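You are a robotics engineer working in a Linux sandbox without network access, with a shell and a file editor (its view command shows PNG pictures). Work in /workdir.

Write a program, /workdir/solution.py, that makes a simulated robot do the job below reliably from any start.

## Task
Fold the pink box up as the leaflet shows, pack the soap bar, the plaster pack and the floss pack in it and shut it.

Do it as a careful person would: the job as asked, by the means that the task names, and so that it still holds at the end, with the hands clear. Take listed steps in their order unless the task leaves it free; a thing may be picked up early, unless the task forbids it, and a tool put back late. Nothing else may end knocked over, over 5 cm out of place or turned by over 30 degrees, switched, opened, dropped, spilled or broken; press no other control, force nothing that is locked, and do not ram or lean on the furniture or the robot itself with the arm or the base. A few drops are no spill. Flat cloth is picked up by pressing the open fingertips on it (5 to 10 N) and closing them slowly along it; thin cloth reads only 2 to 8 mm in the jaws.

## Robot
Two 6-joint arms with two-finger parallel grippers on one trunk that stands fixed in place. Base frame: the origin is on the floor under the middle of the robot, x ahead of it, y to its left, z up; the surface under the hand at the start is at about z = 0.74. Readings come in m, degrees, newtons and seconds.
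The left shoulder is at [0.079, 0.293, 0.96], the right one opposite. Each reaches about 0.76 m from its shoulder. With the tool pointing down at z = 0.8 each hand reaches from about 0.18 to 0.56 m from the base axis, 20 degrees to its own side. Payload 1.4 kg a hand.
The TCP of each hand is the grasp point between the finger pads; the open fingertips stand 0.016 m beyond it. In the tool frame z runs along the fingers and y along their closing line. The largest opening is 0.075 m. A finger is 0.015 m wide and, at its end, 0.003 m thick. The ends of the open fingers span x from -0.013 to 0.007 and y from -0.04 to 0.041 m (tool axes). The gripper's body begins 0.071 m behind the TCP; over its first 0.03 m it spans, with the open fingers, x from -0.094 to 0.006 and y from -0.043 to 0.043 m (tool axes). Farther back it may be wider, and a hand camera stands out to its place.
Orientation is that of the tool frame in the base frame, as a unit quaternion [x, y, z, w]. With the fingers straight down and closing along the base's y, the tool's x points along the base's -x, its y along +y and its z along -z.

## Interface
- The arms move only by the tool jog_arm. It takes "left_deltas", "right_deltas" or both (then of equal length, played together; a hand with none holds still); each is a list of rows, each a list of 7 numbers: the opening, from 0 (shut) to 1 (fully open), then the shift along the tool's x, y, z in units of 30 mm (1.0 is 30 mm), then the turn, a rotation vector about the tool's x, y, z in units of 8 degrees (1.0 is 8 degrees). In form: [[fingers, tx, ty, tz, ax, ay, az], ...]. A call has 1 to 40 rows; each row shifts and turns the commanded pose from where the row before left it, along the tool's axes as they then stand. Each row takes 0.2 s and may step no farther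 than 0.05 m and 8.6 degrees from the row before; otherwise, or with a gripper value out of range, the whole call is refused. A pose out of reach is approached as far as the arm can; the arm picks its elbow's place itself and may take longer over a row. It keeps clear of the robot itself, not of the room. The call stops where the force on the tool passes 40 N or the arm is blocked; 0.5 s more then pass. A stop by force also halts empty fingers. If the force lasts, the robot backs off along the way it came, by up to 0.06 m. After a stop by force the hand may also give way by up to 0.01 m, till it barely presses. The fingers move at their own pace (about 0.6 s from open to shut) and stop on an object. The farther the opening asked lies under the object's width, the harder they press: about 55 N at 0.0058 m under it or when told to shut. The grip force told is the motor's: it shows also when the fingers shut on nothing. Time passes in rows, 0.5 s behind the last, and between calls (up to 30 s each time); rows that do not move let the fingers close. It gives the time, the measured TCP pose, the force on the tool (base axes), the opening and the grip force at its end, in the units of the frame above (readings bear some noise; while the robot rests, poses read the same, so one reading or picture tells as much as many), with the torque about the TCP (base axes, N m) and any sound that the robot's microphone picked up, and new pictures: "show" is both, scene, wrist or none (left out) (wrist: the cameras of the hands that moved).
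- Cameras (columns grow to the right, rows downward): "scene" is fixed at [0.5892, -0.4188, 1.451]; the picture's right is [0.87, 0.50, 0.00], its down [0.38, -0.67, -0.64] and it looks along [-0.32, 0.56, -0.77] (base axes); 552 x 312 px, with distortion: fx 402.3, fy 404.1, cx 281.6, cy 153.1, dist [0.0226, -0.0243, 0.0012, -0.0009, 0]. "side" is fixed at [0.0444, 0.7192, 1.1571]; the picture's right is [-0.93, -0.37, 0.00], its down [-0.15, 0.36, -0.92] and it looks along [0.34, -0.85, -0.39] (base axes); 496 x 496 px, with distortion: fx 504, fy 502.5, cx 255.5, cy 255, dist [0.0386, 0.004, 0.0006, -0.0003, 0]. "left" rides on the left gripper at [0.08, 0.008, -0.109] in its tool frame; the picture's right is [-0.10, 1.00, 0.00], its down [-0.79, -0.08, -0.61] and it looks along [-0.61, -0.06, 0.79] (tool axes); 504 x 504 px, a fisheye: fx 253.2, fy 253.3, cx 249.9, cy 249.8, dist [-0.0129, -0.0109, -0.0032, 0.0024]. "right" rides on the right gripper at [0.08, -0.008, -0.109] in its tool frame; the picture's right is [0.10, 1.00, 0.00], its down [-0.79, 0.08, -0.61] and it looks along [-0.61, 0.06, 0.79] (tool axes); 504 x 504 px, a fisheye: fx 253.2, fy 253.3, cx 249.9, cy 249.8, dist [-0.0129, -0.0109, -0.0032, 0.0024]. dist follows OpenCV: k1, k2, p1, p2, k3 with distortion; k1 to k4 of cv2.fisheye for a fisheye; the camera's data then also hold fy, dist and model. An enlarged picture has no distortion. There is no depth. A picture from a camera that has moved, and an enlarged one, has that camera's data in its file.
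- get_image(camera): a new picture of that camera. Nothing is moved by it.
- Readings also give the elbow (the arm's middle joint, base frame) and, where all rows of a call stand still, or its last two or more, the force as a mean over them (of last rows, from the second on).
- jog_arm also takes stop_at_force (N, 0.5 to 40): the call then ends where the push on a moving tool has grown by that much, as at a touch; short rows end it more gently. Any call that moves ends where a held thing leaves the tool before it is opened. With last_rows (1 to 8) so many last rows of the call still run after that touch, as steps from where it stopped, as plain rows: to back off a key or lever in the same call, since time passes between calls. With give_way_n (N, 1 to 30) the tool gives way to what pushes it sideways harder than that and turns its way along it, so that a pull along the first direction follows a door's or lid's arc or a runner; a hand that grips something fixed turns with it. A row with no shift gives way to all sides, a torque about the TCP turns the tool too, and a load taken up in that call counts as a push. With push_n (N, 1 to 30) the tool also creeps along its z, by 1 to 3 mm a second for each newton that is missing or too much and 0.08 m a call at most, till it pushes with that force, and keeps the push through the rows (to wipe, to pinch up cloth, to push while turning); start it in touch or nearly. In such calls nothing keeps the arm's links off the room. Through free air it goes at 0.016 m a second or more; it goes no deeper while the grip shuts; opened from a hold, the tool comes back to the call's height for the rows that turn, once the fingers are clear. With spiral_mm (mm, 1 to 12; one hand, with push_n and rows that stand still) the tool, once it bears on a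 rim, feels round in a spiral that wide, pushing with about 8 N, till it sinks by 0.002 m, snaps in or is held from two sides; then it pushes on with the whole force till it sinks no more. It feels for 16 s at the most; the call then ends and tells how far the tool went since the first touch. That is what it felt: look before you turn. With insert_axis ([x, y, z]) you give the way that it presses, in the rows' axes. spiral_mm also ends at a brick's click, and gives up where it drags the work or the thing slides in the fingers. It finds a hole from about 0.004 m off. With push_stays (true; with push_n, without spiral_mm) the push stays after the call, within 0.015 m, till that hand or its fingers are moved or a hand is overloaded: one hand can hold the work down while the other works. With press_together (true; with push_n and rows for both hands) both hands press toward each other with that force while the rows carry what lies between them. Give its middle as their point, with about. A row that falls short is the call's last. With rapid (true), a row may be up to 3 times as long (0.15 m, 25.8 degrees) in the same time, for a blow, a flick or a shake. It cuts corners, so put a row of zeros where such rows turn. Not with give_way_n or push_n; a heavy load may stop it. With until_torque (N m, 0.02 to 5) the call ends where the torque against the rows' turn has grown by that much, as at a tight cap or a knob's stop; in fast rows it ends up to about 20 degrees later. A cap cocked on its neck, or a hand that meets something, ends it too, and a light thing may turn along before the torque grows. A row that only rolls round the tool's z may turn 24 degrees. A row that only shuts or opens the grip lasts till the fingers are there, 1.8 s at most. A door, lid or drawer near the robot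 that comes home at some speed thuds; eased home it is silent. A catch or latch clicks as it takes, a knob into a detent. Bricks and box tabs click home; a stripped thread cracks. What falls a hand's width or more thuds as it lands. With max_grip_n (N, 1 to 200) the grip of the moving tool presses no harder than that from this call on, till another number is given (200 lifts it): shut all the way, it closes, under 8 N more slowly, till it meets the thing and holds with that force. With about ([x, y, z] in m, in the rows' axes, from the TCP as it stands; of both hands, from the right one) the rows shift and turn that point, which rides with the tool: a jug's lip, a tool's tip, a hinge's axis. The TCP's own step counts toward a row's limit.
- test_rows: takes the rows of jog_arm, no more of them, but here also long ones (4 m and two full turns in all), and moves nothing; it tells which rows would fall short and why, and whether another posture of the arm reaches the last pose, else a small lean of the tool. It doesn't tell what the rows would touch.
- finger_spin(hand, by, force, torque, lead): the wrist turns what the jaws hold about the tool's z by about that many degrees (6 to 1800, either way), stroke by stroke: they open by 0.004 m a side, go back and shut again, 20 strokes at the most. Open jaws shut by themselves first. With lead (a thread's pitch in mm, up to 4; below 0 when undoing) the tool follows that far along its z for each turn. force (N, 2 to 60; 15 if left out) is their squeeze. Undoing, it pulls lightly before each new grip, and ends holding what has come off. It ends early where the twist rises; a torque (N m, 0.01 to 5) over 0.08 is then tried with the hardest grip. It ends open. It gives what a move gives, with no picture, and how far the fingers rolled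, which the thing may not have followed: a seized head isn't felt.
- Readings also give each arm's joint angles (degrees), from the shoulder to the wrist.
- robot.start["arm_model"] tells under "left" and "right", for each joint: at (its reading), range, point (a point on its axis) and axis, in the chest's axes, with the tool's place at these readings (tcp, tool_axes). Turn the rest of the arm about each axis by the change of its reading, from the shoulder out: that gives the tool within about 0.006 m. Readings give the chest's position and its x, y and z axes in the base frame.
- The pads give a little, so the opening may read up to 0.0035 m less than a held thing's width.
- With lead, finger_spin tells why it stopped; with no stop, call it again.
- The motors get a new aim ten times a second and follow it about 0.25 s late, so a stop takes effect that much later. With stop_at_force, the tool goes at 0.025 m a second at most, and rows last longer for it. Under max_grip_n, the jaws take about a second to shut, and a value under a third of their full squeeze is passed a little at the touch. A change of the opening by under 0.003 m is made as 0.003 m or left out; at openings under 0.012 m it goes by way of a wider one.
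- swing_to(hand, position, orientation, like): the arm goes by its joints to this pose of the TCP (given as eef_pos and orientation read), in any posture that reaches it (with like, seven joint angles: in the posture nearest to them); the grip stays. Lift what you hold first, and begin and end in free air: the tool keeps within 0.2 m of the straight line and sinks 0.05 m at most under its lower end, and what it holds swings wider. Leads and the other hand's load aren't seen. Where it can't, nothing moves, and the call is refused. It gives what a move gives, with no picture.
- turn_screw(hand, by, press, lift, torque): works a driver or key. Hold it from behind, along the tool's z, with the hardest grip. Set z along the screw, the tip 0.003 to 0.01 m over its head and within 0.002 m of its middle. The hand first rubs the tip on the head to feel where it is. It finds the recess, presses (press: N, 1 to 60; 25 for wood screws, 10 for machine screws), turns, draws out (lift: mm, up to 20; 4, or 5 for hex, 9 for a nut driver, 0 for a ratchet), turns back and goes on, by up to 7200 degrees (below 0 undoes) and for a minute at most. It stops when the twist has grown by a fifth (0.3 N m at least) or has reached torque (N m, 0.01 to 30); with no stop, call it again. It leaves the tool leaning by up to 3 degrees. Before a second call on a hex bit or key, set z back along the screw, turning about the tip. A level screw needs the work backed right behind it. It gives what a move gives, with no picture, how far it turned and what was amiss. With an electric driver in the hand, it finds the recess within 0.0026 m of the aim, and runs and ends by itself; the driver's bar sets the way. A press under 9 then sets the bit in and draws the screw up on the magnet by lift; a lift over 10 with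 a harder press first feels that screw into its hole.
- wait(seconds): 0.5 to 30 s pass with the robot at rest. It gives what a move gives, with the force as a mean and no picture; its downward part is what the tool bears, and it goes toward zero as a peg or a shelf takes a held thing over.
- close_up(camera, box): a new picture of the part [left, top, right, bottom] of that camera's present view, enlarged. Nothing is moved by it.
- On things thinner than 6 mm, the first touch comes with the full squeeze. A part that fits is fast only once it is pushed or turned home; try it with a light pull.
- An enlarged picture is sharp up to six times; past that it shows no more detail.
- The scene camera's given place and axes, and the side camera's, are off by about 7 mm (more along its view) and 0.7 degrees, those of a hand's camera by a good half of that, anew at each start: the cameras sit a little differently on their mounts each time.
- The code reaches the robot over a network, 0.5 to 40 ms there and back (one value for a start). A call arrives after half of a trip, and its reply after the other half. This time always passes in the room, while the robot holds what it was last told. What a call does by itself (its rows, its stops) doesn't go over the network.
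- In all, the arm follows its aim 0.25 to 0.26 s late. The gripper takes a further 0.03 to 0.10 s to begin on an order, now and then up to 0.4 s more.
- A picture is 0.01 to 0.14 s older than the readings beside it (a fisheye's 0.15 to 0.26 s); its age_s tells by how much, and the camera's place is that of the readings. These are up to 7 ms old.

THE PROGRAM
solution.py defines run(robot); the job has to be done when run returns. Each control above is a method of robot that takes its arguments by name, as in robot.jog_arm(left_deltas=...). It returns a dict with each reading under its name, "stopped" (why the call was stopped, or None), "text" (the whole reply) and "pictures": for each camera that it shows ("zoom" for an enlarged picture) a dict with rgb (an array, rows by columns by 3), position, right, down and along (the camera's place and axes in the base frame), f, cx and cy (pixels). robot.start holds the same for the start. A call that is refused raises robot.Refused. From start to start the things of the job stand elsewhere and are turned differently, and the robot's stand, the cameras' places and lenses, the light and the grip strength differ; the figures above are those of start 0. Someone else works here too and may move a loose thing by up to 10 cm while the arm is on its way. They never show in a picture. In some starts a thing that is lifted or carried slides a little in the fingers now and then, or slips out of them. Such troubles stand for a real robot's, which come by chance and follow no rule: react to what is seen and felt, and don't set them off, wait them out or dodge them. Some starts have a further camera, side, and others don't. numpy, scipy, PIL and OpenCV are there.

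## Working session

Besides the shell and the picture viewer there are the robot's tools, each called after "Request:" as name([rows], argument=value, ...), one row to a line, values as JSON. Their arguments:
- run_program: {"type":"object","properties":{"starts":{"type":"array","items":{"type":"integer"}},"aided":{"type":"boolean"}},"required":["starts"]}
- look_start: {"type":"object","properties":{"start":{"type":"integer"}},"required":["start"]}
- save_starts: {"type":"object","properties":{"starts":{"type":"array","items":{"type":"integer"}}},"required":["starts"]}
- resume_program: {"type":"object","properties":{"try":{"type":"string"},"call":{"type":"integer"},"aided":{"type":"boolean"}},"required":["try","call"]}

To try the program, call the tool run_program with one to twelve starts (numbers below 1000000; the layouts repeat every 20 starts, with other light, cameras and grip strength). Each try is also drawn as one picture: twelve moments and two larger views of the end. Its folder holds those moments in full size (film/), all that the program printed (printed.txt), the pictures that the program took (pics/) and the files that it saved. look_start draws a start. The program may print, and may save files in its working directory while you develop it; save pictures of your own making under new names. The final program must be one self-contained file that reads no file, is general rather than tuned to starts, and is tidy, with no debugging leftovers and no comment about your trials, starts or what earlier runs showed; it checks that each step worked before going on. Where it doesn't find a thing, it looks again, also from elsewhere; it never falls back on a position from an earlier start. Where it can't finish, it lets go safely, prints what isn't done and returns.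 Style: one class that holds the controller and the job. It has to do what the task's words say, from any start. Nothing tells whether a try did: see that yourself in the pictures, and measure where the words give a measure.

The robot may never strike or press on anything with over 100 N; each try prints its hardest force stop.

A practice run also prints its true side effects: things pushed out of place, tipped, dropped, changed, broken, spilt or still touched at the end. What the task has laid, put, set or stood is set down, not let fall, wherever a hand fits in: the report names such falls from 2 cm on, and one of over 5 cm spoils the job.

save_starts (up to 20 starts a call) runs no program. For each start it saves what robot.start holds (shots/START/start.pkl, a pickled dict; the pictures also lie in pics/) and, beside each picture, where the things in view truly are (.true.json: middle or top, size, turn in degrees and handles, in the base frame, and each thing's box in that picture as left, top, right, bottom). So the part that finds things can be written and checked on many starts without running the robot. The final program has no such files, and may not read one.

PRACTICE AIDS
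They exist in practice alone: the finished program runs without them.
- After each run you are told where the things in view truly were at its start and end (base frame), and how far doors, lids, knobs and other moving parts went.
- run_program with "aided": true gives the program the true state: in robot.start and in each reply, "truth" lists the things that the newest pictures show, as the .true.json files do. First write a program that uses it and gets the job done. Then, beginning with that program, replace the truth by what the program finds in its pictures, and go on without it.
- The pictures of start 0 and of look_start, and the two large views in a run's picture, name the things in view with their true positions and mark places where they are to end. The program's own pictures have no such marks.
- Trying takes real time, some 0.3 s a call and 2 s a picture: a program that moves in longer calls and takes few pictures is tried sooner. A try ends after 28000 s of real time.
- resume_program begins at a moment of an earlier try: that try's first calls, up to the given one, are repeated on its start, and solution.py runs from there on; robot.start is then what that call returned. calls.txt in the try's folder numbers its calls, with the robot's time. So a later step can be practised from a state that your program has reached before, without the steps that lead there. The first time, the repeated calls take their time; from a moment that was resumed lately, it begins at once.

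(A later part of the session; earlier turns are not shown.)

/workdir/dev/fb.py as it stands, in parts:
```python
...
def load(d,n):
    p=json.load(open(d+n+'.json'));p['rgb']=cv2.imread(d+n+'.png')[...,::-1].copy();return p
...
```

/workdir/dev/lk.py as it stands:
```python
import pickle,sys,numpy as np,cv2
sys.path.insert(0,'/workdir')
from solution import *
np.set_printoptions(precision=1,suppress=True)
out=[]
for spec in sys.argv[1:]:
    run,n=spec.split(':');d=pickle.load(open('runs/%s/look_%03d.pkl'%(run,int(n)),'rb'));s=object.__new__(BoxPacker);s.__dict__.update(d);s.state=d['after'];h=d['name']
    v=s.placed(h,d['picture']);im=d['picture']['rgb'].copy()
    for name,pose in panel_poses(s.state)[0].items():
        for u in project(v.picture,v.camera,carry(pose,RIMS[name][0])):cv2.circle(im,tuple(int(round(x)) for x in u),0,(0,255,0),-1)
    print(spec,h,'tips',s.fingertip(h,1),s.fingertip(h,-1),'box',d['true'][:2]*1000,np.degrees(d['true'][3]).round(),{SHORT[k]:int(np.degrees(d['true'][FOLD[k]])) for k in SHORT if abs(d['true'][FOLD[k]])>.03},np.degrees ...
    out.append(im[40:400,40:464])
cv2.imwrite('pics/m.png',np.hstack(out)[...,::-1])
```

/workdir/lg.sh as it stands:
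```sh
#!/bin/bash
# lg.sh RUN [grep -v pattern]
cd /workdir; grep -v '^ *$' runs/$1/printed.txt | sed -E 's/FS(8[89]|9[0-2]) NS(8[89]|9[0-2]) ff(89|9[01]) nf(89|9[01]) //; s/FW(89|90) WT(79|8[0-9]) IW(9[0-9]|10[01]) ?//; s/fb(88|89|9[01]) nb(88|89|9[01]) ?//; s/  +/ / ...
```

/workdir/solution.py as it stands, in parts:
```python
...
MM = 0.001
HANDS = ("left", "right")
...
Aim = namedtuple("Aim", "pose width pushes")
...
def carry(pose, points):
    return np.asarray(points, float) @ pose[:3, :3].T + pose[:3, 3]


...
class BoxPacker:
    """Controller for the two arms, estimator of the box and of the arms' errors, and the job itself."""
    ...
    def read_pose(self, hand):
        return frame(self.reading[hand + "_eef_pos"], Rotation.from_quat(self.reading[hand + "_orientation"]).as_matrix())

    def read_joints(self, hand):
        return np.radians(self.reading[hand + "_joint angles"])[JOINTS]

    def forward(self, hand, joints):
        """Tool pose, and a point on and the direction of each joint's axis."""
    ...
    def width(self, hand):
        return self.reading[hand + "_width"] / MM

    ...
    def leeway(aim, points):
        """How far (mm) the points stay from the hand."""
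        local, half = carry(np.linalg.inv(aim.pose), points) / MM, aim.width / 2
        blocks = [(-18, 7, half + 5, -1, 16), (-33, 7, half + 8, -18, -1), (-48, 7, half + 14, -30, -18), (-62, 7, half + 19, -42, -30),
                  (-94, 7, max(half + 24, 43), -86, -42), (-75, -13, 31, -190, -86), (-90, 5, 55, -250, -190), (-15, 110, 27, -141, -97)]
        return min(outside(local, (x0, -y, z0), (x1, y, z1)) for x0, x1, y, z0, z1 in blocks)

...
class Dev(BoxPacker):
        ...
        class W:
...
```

```bash
cd /workdir; sed -n '1,/def shut/p' src/40_lid.py; sed -n '/^Stage/,/^def /p' src/00_head.py | head -90; sed -n '/def travel/,$p' src/10_arm.py
```

```text
    def behind_lid(self, angle, radius, width=0, push=0.0):
        """Aim that sets the upper fingertip behind the lid, at an angle and a radius about the back wall's crease."""
        c, s = polar(angle)
        point = np.array([0, 81.6 + radius * c + 3 * s, 1.5 + radius * s - 3 * c])
        return self.aim(point, stance(0, 10, -68), width, -1, push * np.array([0, -s, 0.5 * c]))

    def raise_back(self):
        """Tip the box so that a finger fits under the lid, then hold the box down and stand the back wall up with that finger."""
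        lifter, holder = self.hand_at(1), self.hand_at(-1)
        self.make_room("lid", 1)
        self.bring_within_reach()
        self.park(lifter)
        point, axes = self.side_grip(1, -1, 36, 34, 29)

        def tipped(degrees):
            tilt, edge = turn(X, degrees), -83 * Y
            return self.aim(edge + tilt @ (point - edge), tilt @ axes)

        self.grip_wall(holder, point, axes, 40)
        self.travel(lifter, self.behind_lid(13, 280))
        self.follow(holder, [tipped(degrees) for degrees in (7, 14, 20)])
        self.move(lifter, [self.behind_lid(17, 196)], 12)
        self.move(holder, [tipped(10), tipped(0), self.aim(point, axes, force=-15 * UP)], 8)
        self.move(lifter, [self.behind_lid(*place) for place in ((30, 194), (44, 185), (48, 125), (54, 90))], 12)
        self.follow(lifter, [self.behind_lid(angle, 90, 0, 2) for angle in (68, 84, 98, 106)])
        self.wait(5)
        self.move(lifter, [self.behind_lid(*place) for place in ((90, 90), (65, 90), (42, 95), (20, 280))], 15)
        self.expect("lid", 14, 5)
        self.let_go(holder, 36, 70)
        self.inspect(holder, "back wall", 43)
        self.park(lifter)
        if self.angle("back wall") < 28:
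            raise Failed("the back wall does not stay up")

    def on_raised(self, bend, angles, width=0, lead=0):
        """Aim that holds a wing or the flap by its faces, with the back wall, the lid and that panel at these angles."""
        shape = self.state[:SHAPE].copy()
        shape[[FOLD["back wall"], FOLD["lid"], FOLD[bend.panel]]] = np.radians(angles)
        panel = np.linalg.inv(box_frame(shape)) @ panel_poses(shape)[0][bend.panel]
        axes = turn([*PANELS[bend.panel][2], 0], lead) @ turn(UP, bend.slant) @ stance(0, 0, -90) @ turn(UP, bend.twist)
        return self.aim(carry(panel, np.multiply(bend.point, MM)) / MM, panel[:3, :3] @ axes, width)

    def bend(self, hand, bend):
        """Take a wing or the flap of the raised lid by its faces, and turn it about its crease so far that this sets."""
        first = np.array([self.angle(name) for name in ("back wall", "lid", bend.panel)])
        lead = max(bend.least - first[2], 0)
        width = min(44 + 0.6 * lead, OPENING)
        self.travel(hand, drawn_back(self.on_raised(bend, first, width, lead), 45))
        self.fit_view(hand, self.view(hand))
        ready = self.on_raised(bend, first, width, lead)
        self.move(hand, [drawn_back(ready, 30), ready], 15)
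        self.settle(hand, ready, 1.5 * MM)
        if self.jaws(hand, 0, 40) < 0.8:
            raise Failed(f"the {bend.panel} is not between the fingers")
        stroke = [self.on_raised(bend, angles) for angles in np.linspace(first + (0, 0, lead), bend.top, 8)]
        self.move(hand, stroke, 10)
        self.settle(hand, stroke[-1], 0)
        self.wait(3)
        if self.width(hand) < 0.8 or gap(self.tool(hand), stroke[-1].pose)[1] > 8:
            raise Failed(f"the {bend.panel} has not been taken all the way")
        self.move(hand, [self.on_raised(bend, angles) for angles in np.linspace(bend.top, bend.rest, 4)], 10)
        self.let_go(hand, 36, 50)
        self.expect("back wall", first[0], 3)
        self.expect("lid", bend.rest[1], 3)

    def fold_lid(self):
        """Crease the wings and the flap while the other hand holds the base down."""
        bender, holder = self.hand_at(1), self.hand_at(-1)
        self.keep_site()
        self.park(bender)
        self.press_on(holder, 0, 0, stance(90, 33), 18)
        for bend in BENDS[self.strokes_done:]:
            self.bend(bender, bend)
            self.inspect(holder, bend.panel, bend.rest[2], 3)
            if self.angle(bend.panel) < bend.rest[2] - 15:
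                raise Failed(f"the {bend.panel} does not stay in")
            self.strokes_done += 1
        self.park(bender)
        self.ease(holder, 70)

    def over_lid(self, lid, push=0.0, width=60):
        """Aim that backs the back wall with one fingertip and holds the lid that far above level with the other."""
        c, s = polar(lid)
        lower = np.array([0, 84.6, 44])
        roll = lid + np.degrees(np.arcsin((3 + 6.5 * c - 3 * s) / width))
        return self.aim(lower, stance(0, 10, -roll), width, 1, -push * Y, 2.3 * np.array([0, -s, -c]))

    def on_flap(self, lid, flap, clear=0.0):
        """A point outside the flap, and the way into it there, with the lid that far above level."""
        c, s = polar(flap - lid)
        inward = np.array([0, s, -c])
        hinge = np.array([0, 81.6, 50.5]) + 152.9 * np.array([0, -1, 1]) * np.r_[0, polar(lid)]
        return hinge + 30 * np.array([0, -c, -s]) - (2.5 + clear) * inward, inward

    def hold_ridge(self, hand):
        """Lay the shut fingers across the front wall's ridge and press the box onto the table by it."""
        axes = stance(0, 10, 62)
        self.travel(hand, self.aim((0, -105, 85), axes))
        self.look(hand)
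        above = self.aim((0, -67, 61), axes)
        self.move(hand, [above])
        self.settle(hand, above, 1.5 * MM)
        self.move(hand, [self.aim((0, -66, 53), axes, force=-down * UP) for down in (2, 9)], 8)
        if self.fingertip(hand)[2] < 42:
            raise Failed("the hand has missed the front wall's ridge")

    def lower_lid(self, closer, tucker):
        """Bring the lid over with its wings inside the sides, while the other hand holds the box."""
        self.hold_ridge(tucker)
        self.travel(closer, self.behind_lid(20, 255, 26), 190)
        self.move(closer, [self.behind_lid(angle, radius, 26) for angle, radius in ((30, 150), (40, 90), (50, 70))], 15)
        self.follow(closer, [self.behind_lid(angle, 66, 26, 2.5) for angle in (65, 78, 90)])
        self.follow(closer, [self.over_lid(lid, 1, width) for lid, width in ((64, 40), (60, 60), (52, 60), (45, 60), (38, 60), (31, 60), (24, 60))])
        self.move(closer, [self.over_lid(24, 0.5)], 6)
        self.ease(tucker, 5, 55)

    def tuck_flap(self, closer, tucker):
        """Fold the flap in past square while the lid comes down, so that it enters behind the inner wall."""
        tuck = stance(0, 10, 35)
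        self.move(tucker, [self.aim((0, -118, 105), tuck)])
        point, inward = self.on_flap(24, 60, 8)
        self.move(tucker, [self.aim(point, tuck)])
        backed, offset = self.fingertip(closer, 1)[1], np.zeros(3)
        for lid, flap, push in ((24, 70, 1), (23, 84, 2), (22, 98, 3), (21, 110, 3.5), (17, 109, 3.5), (13.5, 106, 3.5)):
            point, inward = self.on_flap(lid, flap, -0.8 * push)
            self.move_both({tucker: [self.aim(point + offset, tuck, force=push * unit(inward + Y))], closer: [self.over_lid(lid, 0.4 * push)]}, 5)
            point[1] += self.fingertip(closer, 1)[1] - backed
            offset = np.clip(offset + 0.7 * (point - self.fingertip(tucker)), -15, 15)
        self.move_both({tucker: [self.aim(point + (0, -14, 2), tuck)], closer: [self.over_lid(9, 0)]}, 5)

    def press_home(self, closer, tucker):
        top = stance(0, 10, 30)
        self.move(tucker, [self.aim((0, -100, 100), top), self.aim((0, -43, 95), top)])
        self.move_both({tucker: [self.aim((0, -46, 70), top, force=-2 * UP), self.aim((0, -48, 52), top, force=-9 * UP)],
                        closer: [self.over_lid(6), self.over_lid(1)]}, 6)
        self.wait(5)
        height = self.fingertip(tucker)[2]
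        self.ease(closer, 60)
        self.ease(tucker, 50)
        if height > 56:
            raise Failed("the lid does not go down")

    def shut(self):
Stage = namedtuple("Stage", "x y footprint outposts swing", defaults=[0])
TRAY, FLAT_FRONT = [(-90, -90), (92, 325)], [(-90, -188), (92, 0)]
FLAT_SIDE, FLAT_WING = [(0, -138), (150, 134)], [(0, 136), (123, 277)]
NEAR_WALL, NEAR_EDGE = [((-95, -80), 0.2), ((-95, 80), 0.2)], [((-139, -55), 0.212), ((-139, 39), 0.212)]
STAGES = {
    "blank": Stage(0.39, -0.03, [TRAY, FLAT_FRONT, FLAT_WING, FLAT_SIDE], NEAR_WALL + NEAR_EDGE),
    "far side": Stage(0.365, -0.03, [TRAY, FLAT_FRONT, FLAT_WING, FLAT_SIDE], [((-75, -80), 0.22), ((-75, 80), 0.22)]),
    "near side": Stage(0.365, -0.03, [TRAY, FLAT_FRONT, FLAT_WING], NEAR_WALL + NEAR_EDGE),
    "front": Stage(0.365, -0.03, [TRAY, FLAT_FRONT, FLAT_WING], NEAR_WALL),
    "lid": Stage(0.36, -0.05, [TRAY, FLAT_WING, [(0, -90), (115, 250)]], NEAR_WALL + [((0, 0), 0.34), ((0, 300), 0.32)], 2.6),
}

# How a panel is creased from the table: the end whose hand pushes, the point of the edge (mm) with that hand's yaw, opening
# and lean, the degrees to which it is pushed, at which it comes to rest, and the least that will do, and the other hand's hold.
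Crease = namedtuple("Crease", "end edge yaw width lean top rest least hold axes")
FOLDS = {
    "far side": Crease(-1, (135.4, -55, 0), 90, 70, 28, 143, 78, 74, (15, 52), (-90, 33, 0)),
    "near side": Crease(-1, (-135.4, -55, 0), 90, 70, 28, 143, 78, 74, (-15, 52), (-90, 33, 0)),
}

# The strokes that crease the wings and the flap of the raised lid: the point that is gripped (mm), the hand's slant and twist there,
# the panel's least angle that the arm can match, and the angles of back wall, lid and panel at the stroke's top and at rest.
Bend = namedtuple("Bend", "panel point slant twist least top rest")
BENDS = [
    Bend("near wing", (-104, 248, 0), 10, 180, 40, (38, 8, 118), (40, 14, 68)),
    Bend("near wing", (-104, 248, 0), 47, 180, 0, (36, -10, 157), (40, 4, 92)),
    Bend("far wing", (104, 248, 0), -5, 0, 0, (38, 2, 116), (40, 4, 67)),
    Bend("far wing", (104, 248, 0), -47, 0, 100, (38, 0, 157), (39, 2, 92)),
    Bend("flap", (0, 303, 0), 20, 0, 0, (28, 2, 108), (39, 2, 62)),
]

# Fingertip paths that fold the front: y and z (mm), the hand's lean and roll, its opening, and its push along y and z (N).
HOOK = [(-165, 28, 0, 40, 0, 0.7, 0.7), (-156, 49, 0, 20, 0, 1.5, 0.5), (-137, 66, 0, -5, 0, 2.5, -0.5), (-119, 68, 0, -28, 0, 3.5, -2),
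        (-103, 61, 0, -28, 0, 3.5, -2.5), (-97, 57, 0, -25, 0, 3, -3)]
RAISE = [(-150, 5, 0, 55, 75, 0, 0), (-128, 6, 0, 55, 75, 0.5, 1), (-119, 18, 0, 56, 75, 1.5, 2.5), (-111, 27, 0, 58, 75, 2, 2),
         (-101, 33, 0, 58, 75, 3, 1.5), (-90, 37, 0, 58, 75, 3.5, 0), (-81, 37, 0, 58, 75, 4, -1.5)]
PRESS = [(-83, 35, 0, 52, 56, 3.5, -2), (-83, 35, 0, 40, 50, 2.5, -3), (-83, 35, 0, 28, 45, 1.5, -5), (-83, 35, 0, 20, 42, 1, -6),
         (-83, 34, 0, 11, 40, 0.5, -7)]
SQUEEZE = [(-83, 27, -6, 0, 31, 1, -5), (-83, 26, -16, 1, 24, 1, -3), (-83, 24, -24, 1, 15, 0, -3)]

# Places in the estimator's state: the box, its creases, then the errors of each arm and fixed camera.
BOX, HANDED = slice(0, 4), 4
FOLD = {name: 5 + i for i, name in enumerate(CREASES)}
SHAPE = 5 + len(CREASES)
ARM_PRIOR = {
    "zero": [0.015, 0.015, 0.015, 0.02, 0.02, 0.05],
    "gain": [0.01] * 6,
    "sag": [0.0, 0.0015, 0.0015, 0.008, 0.01, 0.0],
    "play": [0.002, 0.001, 0.001, 0.002, 0.002, 0.003],
    "local": [0.002, 0.002, 0.003, 0.004, 0.004, 0.004],
    "foot": [0.002] * 3 + [0.004] * 3,
    "mount": [0.003] * 3 + [0.005] * 3,
}
ARM_SIZE = 6 * len(ARM_PRIOR)
ARM = {hand: {kind: slice(SHAPE + i * ARM_SIZE + 6 * j, SHAPE + i * ARM_SIZE + 6 * j + 6)
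              for j, kind in enumerate(ARM_PRIOR)} for i, hand in enumerate(HANDS)}
FIXED = {name: slice(SHAPE + 2 * ARM_SIZE + 6 * i, SHAPE + 2 * ARM_SIZE + 6 * i + 6)
         for i, name in enumerate(("scene", "side"))}
STATES = SHAPE + 2 * ARM_SIZE + 12


# A true tool pose, an opening, and the (force, point) pairs that the hand is to press with there.
Aim = namedtuple("Aim", "pose width pushes")

# A picture and the true pose of its camera.
View = namedtuple("View", "picture camera")


class Failed(Exception):
    """A step of the job could not be done."""


def unit(v):
    def travelled(self, hand, joints):
        """Note a change of posture: the gears' play goes to one side, and local errors are forgotten."""
        change = joints - self.joints[hand]
        self.joints[hand] = joints
        self.slack[hand] = np.clip(self.slack[hand] - change / 0.005, -1, 1)
        place, keep = ARM[hand]["local"], np.exp(-np.linalg.norm(change) / 1.0)
        self.state[place] *= keep
        self.covariance[place] *= keep
        self.covariance[:, place] *= keep
        self.covariance[place, place] += np.diag((1 - keep ** 2) * np.square(ARM_PRIOR["local"]))

    def reach(self, hand, pose, bent=30):
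        """Joint angles for a true pose, whatever the arm's present posture; None where there are none."""
        foot = self.forward(hand, self.joints[hand])[1][0]
        bearing = np.arctan2(pose[1, 3] - foot[1], pose[0, 3] - foot[0])
        twist = wrapped(bearing - np.arctan2(-pose[1, 0], -pose[0, 0]))
        side = 1 if hand == "right" else -1
        joints = self.as_read(hand, pose, [side * bearing, 0.6, 1.6, 0.6, 1.6, side * twist])[1]
        return joints if self.joint_room(hand, joints, bent) > 2 else None

    def leaning(self, hand, pose):
        """The pose, leaned away from the arm's foot by as little as brings it within reach, and twisted if that won't do."""
        across = np.cross(pose[:3, 3] - self.forward(hand, self.joints[hand])[1][0], UP)
        for twist, lean in product((0, 15, -15), (0, 5, 10, 15, 20, 25, 30, 40, 50, -10, -20)):
            leaned = frame(pose[:3, 3], turn(across, lean) @ turn(UP, twist) @ pose[:3, :3])
            if self.reach(hand, leaned) is not None:
                return leaned
        raise Failed(f"the {hand} arm cannot reach {np.round(pose[:3, 3], 3).tolist()}")

    def adapted(self, hand, aim):
        """The aim, leaned if the arm cannot get there from its present posture."""
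        joints = self.as_read(hand, aim.pose, self.joints[hand])[1]
        return aim if self.joint_room(hand, joints, 20) > 1 else aim._replace(pose=self.leaning(hand, aim.pose))

    # ---------------------------------------------------------------- motion

    def take_reading(self, reply):
        self.reading = reply
        self.clicks += reply.get("heard", "").count("click")
        for hand in HANDS:
            joints = self.inverse(hand, self.read_pose(hand), self.read_joints(hand))
            self.travelled(hand, self.read_joints(hand) if joints is None else joints)
        if reply.get("stopped"):
            self.command = {hand: self.read_pose(hand) for hand in HANDS}
            self.adrift |= set(HANDS)

    def wait(self, seconds):
        self.take_reading(self.robot.wait(seconds=seconds))

    def jog(self, steps, **options):
        """Command each hand's list of (pose as read, opening), one a row. Returns whether all rows ran."""
        for first in range(0, len(next(iter(steps.values()))), 40):
            rows, poses = {hand: [] for hand in steps}, {hand: [self.command[hand]] for hand in steps}
            for hand in steps:
                for pose, width in steps[hand][first:first + 40]:
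                    step = np.linalg.inv(poses[hand][-1]) @ pose
                    shift, twist = step[:3, 3], log_turn(step[:3, :3])
                    rows[hand].append([float(v) for v in (width / OPENING, *(shift / 0.03), *(np.degrees(twist) / 8))])
                    poses[hand].append(poses[hand][-1] @ nudge(np.r_[shift, twist]))
            reply = self.robot.jog_arm(**{hand + "_deltas": rows[hand] for hand in steps}, **options)
            short = re.search(r"out of reach.*?row (\d+)", reply["text"])
            for hand in steps:
                done = int(short[1]) - 1 if short else len(rows[hand])
                self.command[hand], self.opening[hand] = poses[hand][done], rows[hand][min(done, len(rows[hand]) - 1)][0] * OPENING
            self.take_reading(reply)
            if reply["stopped"] or short:
                self.adrift |= set(steps)
                return False
        return True

    def swing(self, hand, pose):
        """Go by the joints to a true pose in free air; this also makes the commanded pose known again after a stop."""
        pose, joints = self.as_read(hand, pose, self.reach(hand, pose))
        reply = self.robot.swing_to(hand=hand, position=pose[:3, 3].tolist(), like=np.insert(np.degrees(joints), 2, 0).tolist(),
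                                    orientation=Rotation.from_matrix(pose[:3, :3]).as_quat().tolist())
        self.command[hand] = pose
        self.adrift.discard(hand)
        self.take_reading(reply)

    def pressing(self, hand, joints, pushes):
        """The pose to command so that the soft joints, held at these angles, give these pushes."""
        _, points, axes = self.forward(hand, joints)
        torque = sum(np.cross(axes, point - points) @ force for force, point in pushes)
        return self.forward(hand, joints + torque * COMPLIANCE)[0]

    def command_for(self, hand, aim):
        """The command under which the soft joints come to rest at the aim, pressing as it asks."""
        pose, joints = self.as_read(hand, aim.pose, self.joints[hand])
        if self.joint_room(hand, joints, 20) < 0.5:
            raise Failed(f"the {hand} arm cannot reach {np.round(aim.pose[:3, 3], 3).tolist()}")
        self.travelled(hand, joints)
        return self.pressing(hand, joints, aim.pushes) if aim.pushes else pose

    def move_both(self, plans, pace=30, **options):
        """Take the hands through their aims together, along straight lines, by at most pace (mm) a row."""
        steps = {hand: [(self.command[hand], self.opening[hand])] for hand in plans}
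        for aims in zip(*plans.values()):
            legs = {hand: (*steps[hand][-1], self.command_for(hand, aim), aim.width) for hand, aim in zip(plans, aims)}
            gaps = np.array([gap(start, end) for start, _, end, _ in legs.values()])
            count = max(1, int(np.ceil((gaps / [pace * MM, 8]).max())))
            for hand, (start, first, end, last) in legs.items():
                steps[hand] += [(between(start, end, share), last if min(first, last) == 0 else first + share * (last - first))
                                for share in np.arange(1, count + 1) / count]
        return self.jog({hand: rows[1:] for hand, rows in steps.items()}, **options)

    def move(self, hand, aims, pace=30, **options):
        return self.move_both({hand: aims}, pace, **options)

    def insist(self, hand, aim):
        """Go to the aim, although card that gives way between the fingers stops the arm."""
        for _ in range(8):
            if self.move(hand, [aim], 5):
                return True
            if "held thing" not in self.reading["text"]:
                break
        return False

    def settle(self, hand, aim, within=0.7 * MM):
        """Work against the joints' friction until the tool rests at the aim."""
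        for _ in range(3):
            joints, (miss, tilt) = self.joints[hand], gap(aim.pose, self.tool(hand))
            wanted, commanded = self.as_read(hand, aim.pose, joints)[1], self.inverse(hand, self.command[hand], joints)
            if miss < within or wanted is None or commanded is None:
                return
            step = (wanted - joints) / max(1, miss / (6 * MM), tilt / 4)
            self.jog({hand: [(self.forward(hand, commanded + step)[0], self.opening[hand])]})

    def follow(self, hand, aims, pace=6):
        """Go through the aims one by one, making up at each for what the load held the tool back at the last."""
        offset = np.zeros(3)
        for aim in aims:
            self.move(hand, [aim._replace(pose=frame(offset, np.eye(3)) @ aim.pose)], pace)
            offset = np.clip(offset + 0.7 * (aim.pose[:3, 3] - self.tool(hand)[:3, 3]), -15 * MM, 15 * MM)

    def jaws(self, hand, width, force=200):
        """Open or shut the fingers, squeezing with no more than the force. Returns the opening reached."""
        self.jog({hand: [(self.command[hand], min(width, OPENING))]}, max_grip_n=force)
        return self.width(hand)

    def width(self, hand):
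        return self.reading[hand + "_width"] / MM

    def raised(self, hand, pose, height, out=0.0):
        rise = max(0.0, self.state[2] + height * MM - pose[2, 3])
        return self.leaning(hand, frame([out, 0, rise], np.eye(3)) @ pose)

    def regain(self, hand, height):
        """Lift a hand after a stop, farther out where the robot's body is in the way, and make its command known again."""
        for out in (0, 0.05, 0.1):
            pose = self.raised(hand, self.tool(hand), height, out)
            if self.move(hand, [Aim(pose, self.opening[hand], ())], 45):
                break
        self.swing(hand, pose)

    def travel(self, hand, aim, height=None):
        """Go up to the height (by default one that clears the box), across by the joints, and down to the aim."""
        height = height or (ALOFT if self.angle("back wall") > 10 else 120)
        if hand in self.adrift:
            self.regain(hand, height)
        start, end = self.raised(hand, self.tool(hand), height), self.raised(hand, aim.pose, height)
        first, last = self.reach(hand, start), self.reach(hand, end)
        count = max(1, int(np.ceil(np.abs(last - first).max() / 0.25)))
        across = [self.true_tool(hand, first + (last - first) * k / count) for k in range(1, count + 1)]
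        aims = [Aim(start, self.opening[hand], ())] + [Aim(pose, aim.width, ()) for pose in across] + [aim]
        if not self.move(hand, aims, 45) or gap(self.tool(hand), aim.pose)[0] > 25 * MM:
            self.adrift.add(hand)
            raise Failed(f"the {hand} hand has not got to where it was sent")

    def ease(self, hand, rise=0, back=0):
        """Stop pressing where the hand now is, then lift it and draw its fingers back along their length (mm)."""
        here = drawn_back(Aim(self.tool(hand), self.opening[hand], ()), 0, 0.15 * np.clip(self.reading[hand + "_force"][2], 0, 25))
        aims = [here] + [drawn_back(here, back, rise)] * bool(rise or back)
        self.move(hand, [self.adapted(hand, aim) for aim in aims], 20)

    def park(self, hand, height=None):
        side = 1 if hand == "left" else -1
        pose = frame([0.29, side * 0.36, self.state[2] + 0.24], stance(-side * 45, 5))
        if hand in self.adrift or gap(self.tool(hand), pose)[0] > 0.03:
            self.travel(hand, Aim(pose, self.opening[hand], ()), height)

    def aim(self, point, axes, width=0, finger=0, force=None, other_force=None):
        """Aim that puts a fingertip (1 or -1; 0 for their middle) at a point of the box frame.

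        That fingertip presses with the force, and the opposite one with the other force.
        """
        box, point = box_frame(self.state), np.array(point, float)
        tip = TIP + finger * width / 2 * Y
        pose = box @ frame((point - axes @ tip) * MM, axes) @ np.diag([1, np.sign(self.state[HANDED]), 1, 1])
        places = (force, point), (other_force, point - axes[:, 1] * finger * width)
        return Aim(pose, width, [(box[:3, :3] @ push, carry(box, at * MM)) for push, at in places if push is not None])

    def hand_at(self, end):
        """The hand on the side of the box's lid (1) or of its front (-1)."""
        return "left" if end * np.cos(self.state[3]) > 0 else "right"

    def within_reach(self, hand, aims, bent=30):
        return all(self.reach(hand, aim.pose, bent) is not None for aim in aims)

    def clear_of_robot(self, hand, aim, margin=3):
        """Whether the command for an aim that presses, which lies beyond the aim, keeps off the robot's plate."""
        joints = self.reach(hand, aim.pose)
        return joints is not None and self.leeway(aim._replace(pose=self.pressing(hand, joints, aim.pushes)), ROBOT_PLATE) > margin

    def fingertip(self, hand, finger=0):
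        """Where a fingertip is in the box frame."""
        tip = (TIP + np.sign(self.state[HANDED]) * finger * self.width(hand) / 2 * Y) * MM
        return carry(np.linalg.inv(box_frame(self.state)) @ self.tool(hand), tip) / MM
```

```bash
cd /workdir; cat dev/jl.py; python3 dev/jl.py 085_start135 495 545 | cut -c1-200; grep -n "^ALOFT\|^TABLE\|^OPENING\|^TIP" src/00_head.py; sed -n '/^def stance/,/^def /p;/^def drawn_back/,/^def /p' src/00_head.py; sed -n '/def let_go/,/^    def /p' src/*.py
```

```text
import pickle,sys,numpy as np
np.set_printoptions(precision=1,suppress=True)
f=open('runs/%s/jogs.pkl'%sys.argv[1],'rb');a,b=int(sys.argv[2]),int(sys.argv[3])
while True:
    try:d=pickle.load(f)
    except EOFError:break
    r=d['reading']
    if a<=d['n']<=b:print(d['n'],d['who'],*['%s %s w%.1f F%s g%.0f'%(h[0],np.array(r[h+'_eef_pos'])*1000,r[h+'_width']*1000,np.round(r[h+'_force']),r[h+'_grip_force']) for h in d['steps']],r.get('heard',''),r['stopped'] or '')
496 fold_lid l [267.9 109.  891.8] w67.7 F[ 1.  1. -1.] g0  
497 fold_lid l [265.2 110.4 887.6] w67.7 F[-0.  1. -1.] g0  
498 fold_lid l [264.4 110.2 887.5] w67.7 F[ 0. -0.  0.] g0  
499 fold_lid l [264.1 108.7 888.8] w67.7 F[-0.  2.  0.] g0  
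500 jaws l [267.3 103.8 892.3] w2.0 F[-0. -2. -0.] g58  
501 fold_lid l [303.3 130.2 882.4] w2.4 F[ 1.  0. -1.] g35  
502 fold_lid l [302.9 130.4 882.5] w2.4 F[2. 0. 1.] g35  
503 fold_lid l [301.8 129.2 882.3] w2.4 F[1. 0. 2.] g35  
504 fold_lid l [301.3 130.  881.8] w2.4 F[2. 0. 1.] g35  
506 fold_lid l [281.8 105.4 895.1] w2.4 F[ 0. -2. -0.] g35  
507 let_go l [281.6 105.  895.3] w2.4 F[-0. -0. -1.] g36  
508 jaws l [281.5 104.7 895.4] w36.4 F[-0.  0. -0.] g0  
509 let_go l [273.  124.7 938.1] w36.4 F[-1.  1. -1.] g0  
512 fold_lid l [276.7  78.5 962.2] w44.2 F[ 0.  2. -1.] g0  
513 let_go l [276.9  78.4 962.2] w44.2 F[-1.  0.  1.] g0  
514 jaws l [277.1  78.  962. ] w59.2 F[-1.  0. -1.] g0  
515 let_go l [277.1  78.  962. ] w59.2 F[-0.  1.  0.] g0  
516 let_go r [405.4 -56.2 761.6] w0.0 F[-1. -1. -1.] g42  
517 jaws r [405.2 -57.4 761.3] w15.0 F[1. 0. 0.] g0  
518 let_go r [407.8 -83.1 795.6] w15.0 F[ 0. -0. -0.] g0  
519 regain l [278.9  73.6 964. ] w59.2 F[-1.  1. -0.] g0  
521 park l [289.  364.3 977.9] w59.2 F[ 0. -0.  0.] g0  
522 park r [ 290.8 -359.   979.2] w15.0 F[ 1. -0.  0.] g0  
523 go r [ 481.4 -131.2  985.4] w74.8 F[-2. -1.  0.] g0  
524 go l [421.1 121.7 980.9] w75.1 F[-1.  1. -1.] g0  
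529 park l [291.2 362.7 981.3] w75.1 F[ 0. -0.  1.] g0  
530 park r [ 286.3 -358.   979.3] w74.8 F[1. 0. 0.] g0  
531 press_on r [415.7 -76.8 805.7] w0.0 F[ 0. -0.  0.] g44  
534 press_on r [409.8 -57.9 769.7] w0.0 F[ 0. -0.  0.] g44  
535 press_on r [406.3 -56.6 757.3] w0.0 F[ 1.  0. 20.] g43  
536 fold_lid l [271.8  89.9 941.5] w43.9 F[ 0. -1. -0.] g0  
539 fold_lid l [278.8 100.4 898.3] w43.9 F[ 0. -0.  1.] g0  
540 fold_lid l [281.8 101.3 896.5] w43.9 F[-0.  0. -0.] g0  
541 jaws l [282.5 102.8 895.1] w2.0 F[-0. -1. -0.] g36  
542 fold_lid l [309.6 171.4 837.4] w2.4 F[-5.  2.  0.] g36  
543 fold_lid l [309.9 171.8 836.9] w2.4 F[-3.  1.  0.] g36  
544 fold_lid l [309.5 170.1 837.5] w2.4 F[-2.  3. -1.] g36  
545 fold_lid l [309.9 170.3 838.3] w2.4 F[-1.  2.  0.] g36  
20:OPENING = 75
67:TABLE = 0.74
68:ALOFT = 220
70:TIP = np.array([2, 0, 15.5])
def stance(yaw=0, lean=0, roll=0):
    """Tool axes. At yaw 0 the jaws close along y, lean points the fingers toward x and roll toward y."""
    return turn(UP, yaw) @ turn(X, roll) @ turn(Y, -lean) @ np.diag([-1.0, 1.0, -1.0])


def drawn_back(aim, back, up=0):
def drawn_back(aim, back, up=0):
    """The aim, drawn back along the fingers and lifted (mm), without its pushes."""
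    return Aim(frame(up * MM * UP, np.eye(3)) @ aim.pose @ frame(-back * MM * UP, np.eye(3)), aim.width, ())


def outside(points, low, high):
    def let_go(self, hand, width=36, back=45, rise=0):
        """Stop pressing, open the fingers and draw them back along their length."""
        self.ease(hand)
        self.jaws(hand, width)
        self.ease(hand, rise, back)

    def sliding(self, place, aim):
```

```bash
cd /workdir; cat > dev/two.py <<'EOF'
import pickle,sys,numpy as np
sys.path.insert(0,'/workdir')
from solution import *
np.set_printoptions(precision=0,suppress=True,linewidth=200)
def hand_points(half):
    blocks = [(-18, 7, half + 5, -1, 16), (-33, 7, half + 8, -18, -1), (-48, 7, half + 14, -30, -18), (-62, 7, half + 19, -42, -30),
                  (-94, 7, max(half + 24, 43), -86, -42), (-75, -13, 31, -190, -86), (-90, 5, 55, -250, -190), (-15, 110, 27, -141, -97)]
    return np.vstack([list(product(np.linspace(x0,x1,5),np.linspace(-y,y,5),np.linspace(z0,z1,5))) for x0,x1,y,z0,z1 in blocks])
for spec in sys.argv[1:]:
    run,n=spec.split(':');n=int(n)
    ck=pickle.load(open('runs/%s/ck_back.pkl'%run,'rb'));s=object.__new__(BoxPacker);s.__dict__.update(ck)
    f=open('runs/%s/jogs.pkl'%run,'rb')
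    while True:
        d=pickle.load(f)
        if d['n']==n:break
    s.reading=d['reading'];print(spec,d['who'])
    for h in HANDS:
        T,P,A=s.forward(h,s.read_joints(h));print(h,np.degrees(s.read_joints(h)),'tcp',T[:3,3]*1000,'z',T[:3,2]*100,'x',T[:3,0]*100,'pts',*(P[2:]*1000))
    L=hand_points(s.width('left')/2);W=carry(s.read_pose('left'),L*MM)
    dist=[BoxPacker.leeway(Aim(s.read_pose('right'),0,()),w[None]) for w in W];i=np.argmin(dist)
    print(' min',round(dist[i]),'left pt',L[i],'in right',carry(np.linalg.inv(s.read_pose('right')),W[i])*1000)
    print(' planned last rows',[(p[:3,3]*1000).round() for p,w in d['steps'].get('left',[])][-12:])
EOF
python3 dev/two.py 085_start135:512 085_start135:536 085_start135:539 085_start126:501 085_start131:495; python3 -c "
import pickle;d=pickle.load(open('/workdir/runs/085_start135/ck_back.pkl','rb'));print(d['model']['left']['range'])"
```

```text
085_start135:512 fold_lid
left [ 58.  18.  90.  76. 104. -38.] tcp [277.  79. 963.] z [ 17.  20. -97.] x [10. 97. 21.] pts [ 115.  212. 1210.] [ 247.   -2. 1187.] [ 265.  -30. 1110.] [ 250.   10. 1079.]
right [ 28.  43.  99.  29.  58. -69.] tcp [406. -58. 758.] z [-13.  53. -83.] x [ 13. -83. -55.] pts [ 239. -207. 1152.] [ 413. -116.  994.] [457. -92. 927.] [418. -91. 891.]
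 min 76 left pt [-94.  46. -42.] in right [-166.  103. -163.]
 planned last rows [array([273., 125., 959.]), array([274., 119., 959.]), array([275., 113., 958.]), array([276., 104., 959.]), array([276.,  95., 959.]), array([275.,  83., 961.]), array([275.,  71., 962.]), array([275.,  71., 944.])]
085_start135:536 fold_lid
left [ 59.  15. 100.  67. 106. -37.] tcp [272.  90. 942.] z [ 22.  18. -96.] x [ 8. 98. 20.] pts [ 105.  226. 1215.] [ 234.   15. 1166.] [ 253.  -16. 1091.] [ 240.   23. 1058.]
right [ 28.  44.  99.  29.  58. -70.] tcp [406. -57. 757.] z [-14.  53. -84.] x [ 13. -83. -55.] pts [ 239. -206. 1151.] [ 413. -114.  993.] [457. -90. 926.] [418. -90. 891.]
 min 73 left pt [-94.  46. -42.] in right [-167.  105. -143.]
 planned last rows [array([291., 362., 981.]), array([300., 339., 980.]), array([310., 316., 978.]), array([315., 289., 976.]), array([319., 263., 974.]), array([318., 234., 972.]), array([317., 206., 970.]), array([309., 176., 968.]), array([301., 147., 966.]), array([287., 119., 964.]), array([272.,  91., 961.]), array([271.,  90., 939.])]
085_start135:539 fold_lid
left [ 57.  16. 108.  57. 106. -38.] tcp [279. 100. 899.] z [ 21.  18. -96.] x [ 7. 98. 20.] pts [ 112.  221. 1213.] [ 242.   24. 1123.] [ 262.   -6. 1048.] [ 248.   33. 1015.]
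right [ 28.  44.  99.  29.  58. -70.] tcp [406. -57. 757.] z [-14.  53. -84.] x [ 13. -83. -55.] pts [ 239. -206. 1151.] [ 413. -114.  993.] [457. -90. 926.] [418. -90. 891.]
 min 56 left pt [-94.  46. -42.] in right [-150.   94. -102.]
 planned last rows [array([273.,  94., 932.]), array([274.,  97., 925.]), array([276.,  99., 916.]), array([279., 101., 906.]), array([281., 102., 896.])]
085_start126:501 let_go
left [ 65.  14.  94.  74. 100. -47.] tcp [238.  60. 965.] z [ 14.  12. -98.] x [37. 91. 16.] pts [  95.  224. 1216.] [ 201.   -4. 1195.] [ 216.  -36. 1119.] [ 204.    4. 1087.]
right [ 35.  29. 126.   5.  64. -52.] tcp [334. -60. 759.] z [  1.  53. -85.] x [  3. -85. -53.] pts [ 182. -215. 1190.] [ 311. -125.  993.] [362. -90. 937.] [332. -92. 893.]
 min 47 left pt [-94.  43. -42.] in right [-137.   93. -194.]
 planned last rows [array([259., 170., 970.]), array([255., 151., 969.]), array([252., 132., 968.]), array([248., 113., 967.]), array([245.,  95., 966.]), array([242.,  76., 965.]), array([238.,  57., 964.]), array([235.,  38., 963.]), array([231.,  19., 962.]), array([228.,   0., 961.]), array([225., -18., 960.]), array([221., -37., 959.])]
085_start131:495 let_go
left [ 58.  15.  92.  66. 104. -38.] tcp [293.  52. 970.] z [ 26.   3. -96.] x [  8. 100.   5.] pts [ 107.  224. 1215.] [ 241.   11. 1202.] [ 267.  -30. 1133.] [ 255.    5. 1094.]
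right [ 28.  43. 100.  28.  58. -72.] tcp [408. -56. 758.] z [-12.  53. -84.] x [ 19. -81. -55.] pts [ 236. -206. 1154.] [ 410. -115.  995.] [455. -91. 928.] [416. -90. 892.]
 min 77 left pt [-94.  43. -42.] in right [-167.   88. -200.]
 planned last rows [array([294., 126., 971.]), array([294., 106., 971.]), array([294.,  86., 970.]), array([294.,  67., 969.]), array([295.,  47., 968.]), array([295.,  27., 968.]), array([295.,   8., 967.]), array([295., -12., 966.]), array([295., -32., 965.]), array([296., -51., 965.]), array([296., -71., 964.]), array([296., -91., 963.])]
[[-148.0, 173.0], [-88.0, 118.0], [0.0, 0.0], [2.0, 175.0], [-88.0, 88.0], [2.0, 178.0], [-118.0, 118.0]]
```

```bash
cd /workdir; for r in 126 131 128; do echo == $r; W=200 ./lg.sh 085_start$r | grep -v 'held thing\|roll_front' | sed -n '/CKPT front/,/CKPT lid/p' | sed -e 's/ F\[[^]]*\]//; s/fb9. nb9. //' | cut -c1-150 | head -22; done
```

```text
== 126
672.2 #449 CKPT front: box(355 -30 2.0 t0) 
 shift to [340. -50. 2.]
 look #457 right grip_wall: m[9] err[-5.8 -1.7 0. ] -0.4 fb-3 nb-5 hand[-1.3 0.6 -0.7]
 look #468 right make_room: m[17] err[-6. -2. 0.] -0.9 fb-3 nb-6 hand[-0.4 -0. -0.3]
696.2 #468 shifted: box(344 -48 2.0 t0) 
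 look #472 right grip_wall: m[2] err[-5.6 -3.7 0. ] -0.7 fb-3 nb-6 hand[-0.7 0.6 0.3]
735.9 #488 held: L[1.1 60.1 91.1] w0.0 g41 box(342 -51 2.0 t0) BW91 LID29
 look #494 right raise_back: m[7] err[-4.3 -4.9 0. ] -1.0 fb-3 nb-6 BW+2 hand[-0.4 -0.1 -0.3]
750.1 #495 CKPT back: box(341 -51 2.0 t0) BW42 LID12 FL1
 look #498 right press_on: m[59, 57] err[-5.2 -3.9 0. ] -0.8 fb-3 nb-6 BW+51 hand[1.2 -0.7 0.3]
758.1 #500 MISHAP Failed ['fold_lid', 'bend', 'bend', 'travel', 'move', 'move', 'move_both', 'command_for']: box(341 -51 2.0 t0) BW42 LID12 FL1
Mishap: the left arm cannot reach [0.222, -0.037, 0.959].
762.1 #501 let_go: L[-91. 121.7 211.9] w0.0 g40 box(341 -50 2.0 t0) BW42 LID12 FL1 left hand out of reach, approached as far as the arm can: row 17 (r
764.0 #503 let_go: L[-92.5 123.8 220.4] w15.1 g0 box(341 -50 2.0 t0) BW42 LID12 FL1 left hand out of reach, approached as far as the arm can: row 2 (r
Mishap: the box is not in sight.
 find_box #534 err[-5.1 -3.3 0. ] -1.0 fb-3 nb-6 BW-4 LID+4 nw+7
 look #537 right press_on: m[10] err[-6.2 -4.7 0. ] -0.9 fb-3 nb-6 BW-3 LID+3 nw+6 hand[-0.2 -0.3 -0. ]
851.3 #554 bent near wing: box(341 -49 2.0 t0) BW42 LID12 nw67 FL1
 look #556 right fold_lid: m[14] err[-8.9 -2.6 0. ] -0.3 fb-3 nb-6 BW-2 hand[0.1 0.3 0.2]
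875.9 #571 bent near wing: box(341 -49 2.0 t0) BW42 LID12 nw90 FL-1
 look #573 right fold_lid: m[14] err[-7.2 -2.4 0. ] -0.5 fb-3 nb-6 BW-3 LID-10 nw+3 FL+3 hand[0. 0.1 0. ]
902.9 #588 bent far wing: box(341 -49 2.0 t0) BW42 LID12 fw67 nw90 FL-1
== 131
657.2 #422 CKPT front: box(394 -24 3.0 t0) 
 shift to [405. -50. 12.]
 look #426 right grip_wall: m[3] err[-2.9 -1.6 0. ] -0.2 fb-2 nb-7 hand[-0.3 0.7 -0.2]
 look #438 right make_room: m[15] err[-2.2 -4. 0. ] -0.1 fb-2 nb-6 hand[-0.3 -0.6 -0.4]
679.7 #438 shifted: box(408 -45 12.0 t0) 
 drag plaster pack to [565. -78. -110.]
 look #442 right bring_within_reach: m[8] err[-2.3 -3.8 0. ] -0.1 fb-2 nb-6 hand[-0.2 -0.7 -0.7]
 sight #442 bring_within_reach True sc0.85 plas(658 -51 -98) true(661 -50 749 -90 t0)
 look #451 right bring_within_reach: m[0] err[-2.7 -3.5 0. ] -0.0 fb-2 nb-7 hand[0.5 -1. -0.2]
 sight #451 bring_within_reach True sc0.76 plas(576 -79 -112) true(577 -77 749 -106 t0)
 drag soap bar to [589. 127. -56.]
 look #455 left bring_within_reach: m[0] err[-2.7 -3.5 0. ] -0.0 fb-2 nb-7 hand[0. 0. 0.]
 sight #455 bring_within_reach True sc0.91 soap(649 124 -75) true(650 125 750 -75 t0)
 look #462 left bring_within_reach: m[6] err[-2.9 -3. 0. ] 0.0 fb-2 nb-6 hand[-0.8 -2.5 -0.5]
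 sight #462 bring_within_reach True sc0.90 soap(583 127 -51) true(587 130 750 -52 t0)
 look #466 right grip_wall: m[4] err[-2.4 -3.4 0. ] 0.1 fb-2 nb-6 hand[-0.3 0.3 0.8]
797.4 #482 held: L[0.9 59.8 91.1] w0.0 g40 box(409 -47 12.0 t0) BW91 LID30
 look #488 right raise_back: m[9] err[-1.6 -4.5 0. ] -0.0 fb-2 nb-7 BW+56 LID+6 hand[-0.1 -0.1 -0.1]
812.1 #489 CKPT back: box(408 -47 12.0 t0) BW43 LID12 FL1
 look #492 right press_on: m[46, 45] err[-2.3 -3.8 0. ] 0.2 fb-2 nb-7 BW+58 LID+4 hand[1.1 -0.1 0.6]
820.2 #494 MISHAP Failed ['fold_lid', 'bend', 'bend', 'travel', 'move', 'move', 'move_both', 'command_for']: box(408 -47 12.0 t0) BW43 LID12 FL1
Mishap: the left arm cannot reach [0.298, -0.089, 0.945].
== 128
637.2 #418 CKPT front: box(368 -25 -2.0 t0) 
 shift to [360. -50. 6.]
 look #426 right grip_wall: m[15] err[-6.1 4.1 0. ] 1.3 nb-4 hand[-0.4 1. -0.8]
 look #436 right make_room: m[14] err[-3.1 2.6 0. ] 1.0 nb-4 hand[-0.1 -0.2 -0.3]
660.4 #436 shifted: box(362 -53 5.0 t0) 
 drag plaster pack to [554. 43. -71.]
 look #440 left bring_within_reach: m[7] err[-2.7 2.6 0. ] 0.9 nb-4 hand[-0.7 -0.6 0.3]
 sight #440 bring_within_reach True sc0.91 plas(587 42 -94) true(589 36 749 -93 t0)
 look #449 left bring_within_reach: m[2] err[-2.8 2.5 0. ] 1.0 nb-4 hand[0.2 -0.5 -1.2]
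 sight #449 bring_within_reach True sc0.93 plas(554 46 -79) true(558 41 749 -79 t0)
 drag soap bar to [563. 206. -84.]
 look #452 left bring_within_reach: m[0] err[-2.8 2.5 0. ] 1.0 nb-4 hand[0. 0. 0.]
 sight #452 bring_within_reach True sc0.93 soap(592 206 -84) true(600 198 750 -83 t0)
 look #459 left bring_within_reach: m[0] err[-3.2 3.1 0. ] 1.0 nb-4 hand[0. -2.6 0.1]
 sight #459 bring_within_reach True sc0.94 soap(563 206 -83) true(571 200 750 -83 t0)
 look #463 right grip_wall: m[3] err[-3.5 2.2 0. ] 1.1 nb-4 hand[0.4 0.6 1.4]
749.7 #478 held: L[1.9 59.9 92. ] w0.0 g43 box(361 -55 5.0 t0) BW91 LID27
 look #484 right raise_back: m[7] err[-2. 0.7 0. ] 1.2 nb-6 BW-42 LID+9 hand[0.2 0. 0.1]
764.1 #485 CKPT back: box(361 -55 5.0 t0) BW42 LID11 FL1
 look #488 right press_on: m[5] err[-3.1 1.1 0. ] 1.4 nb-4 BW+6 LID+9 hand[1.3 -0.1 0.5]
781.7 #496 MISHAP Failed ['fold_lid', 'bend', 'bend']: box(361 -55 5.0 t0) BW42 LID11 FL1
Mishap: the near wing is not between the fingers.
```

```bash
cd /workdir; python3 dev/lk.py 085_start126:494 085_start126:498 085_start131:488 085_start128:484 | cut -c1-200
```

```text
085_start126:494 right tips [ 63.7 -73.4  83. ] [100.1 -73.2  83. ] box [341. -51.] 2.0 {'FS': 90, 'NS': 88, 'ff': 89, 'nf': 89, 'fb': 94, 'nb': 95, 'FW': 89, 'WT': 80, 'IW': 99, 'BW': 90, 'LID': 12} 
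085_start126:498 right tips [  3.4 -30.7  52. ] [  3.4 -30.7  52. ] box [341. -51.] 2.0 {'FS': 90, 'NS': 88, 'ff': 89, 'nf': 89, 'fb': 94, 'nb': 95, 'FW': 89, 'WT': 80, 'IW': 99, 'BW': 42, 'LID': 12} 
085_start131:488 right tips [ 66.3 -71.4  83.1] [102.2 -71.2  82.6] box [408. -47.] 12.0 {'FS': 90, 'NS': 88, 'ff': 89, 'nf': 89, 'fb': 95, 'nb': 94, 'FW': 89, 'WT': 79, 'IW': 99, 'BW': 42, 'LID': 12}
085_start128:484 right tips [ 64.5 -73.6  80.4] [100.9 -73.8  80.5] box [361. -55.] 5.0 {'FS': 90, 'NS': 88, 'ff': 89, 'nf': 89, 'fb': 95, 'nb': 93, 'FW': 89, 'WT': 81, 'IW': 97, 'BW': 90, 'LID': 11} 
```

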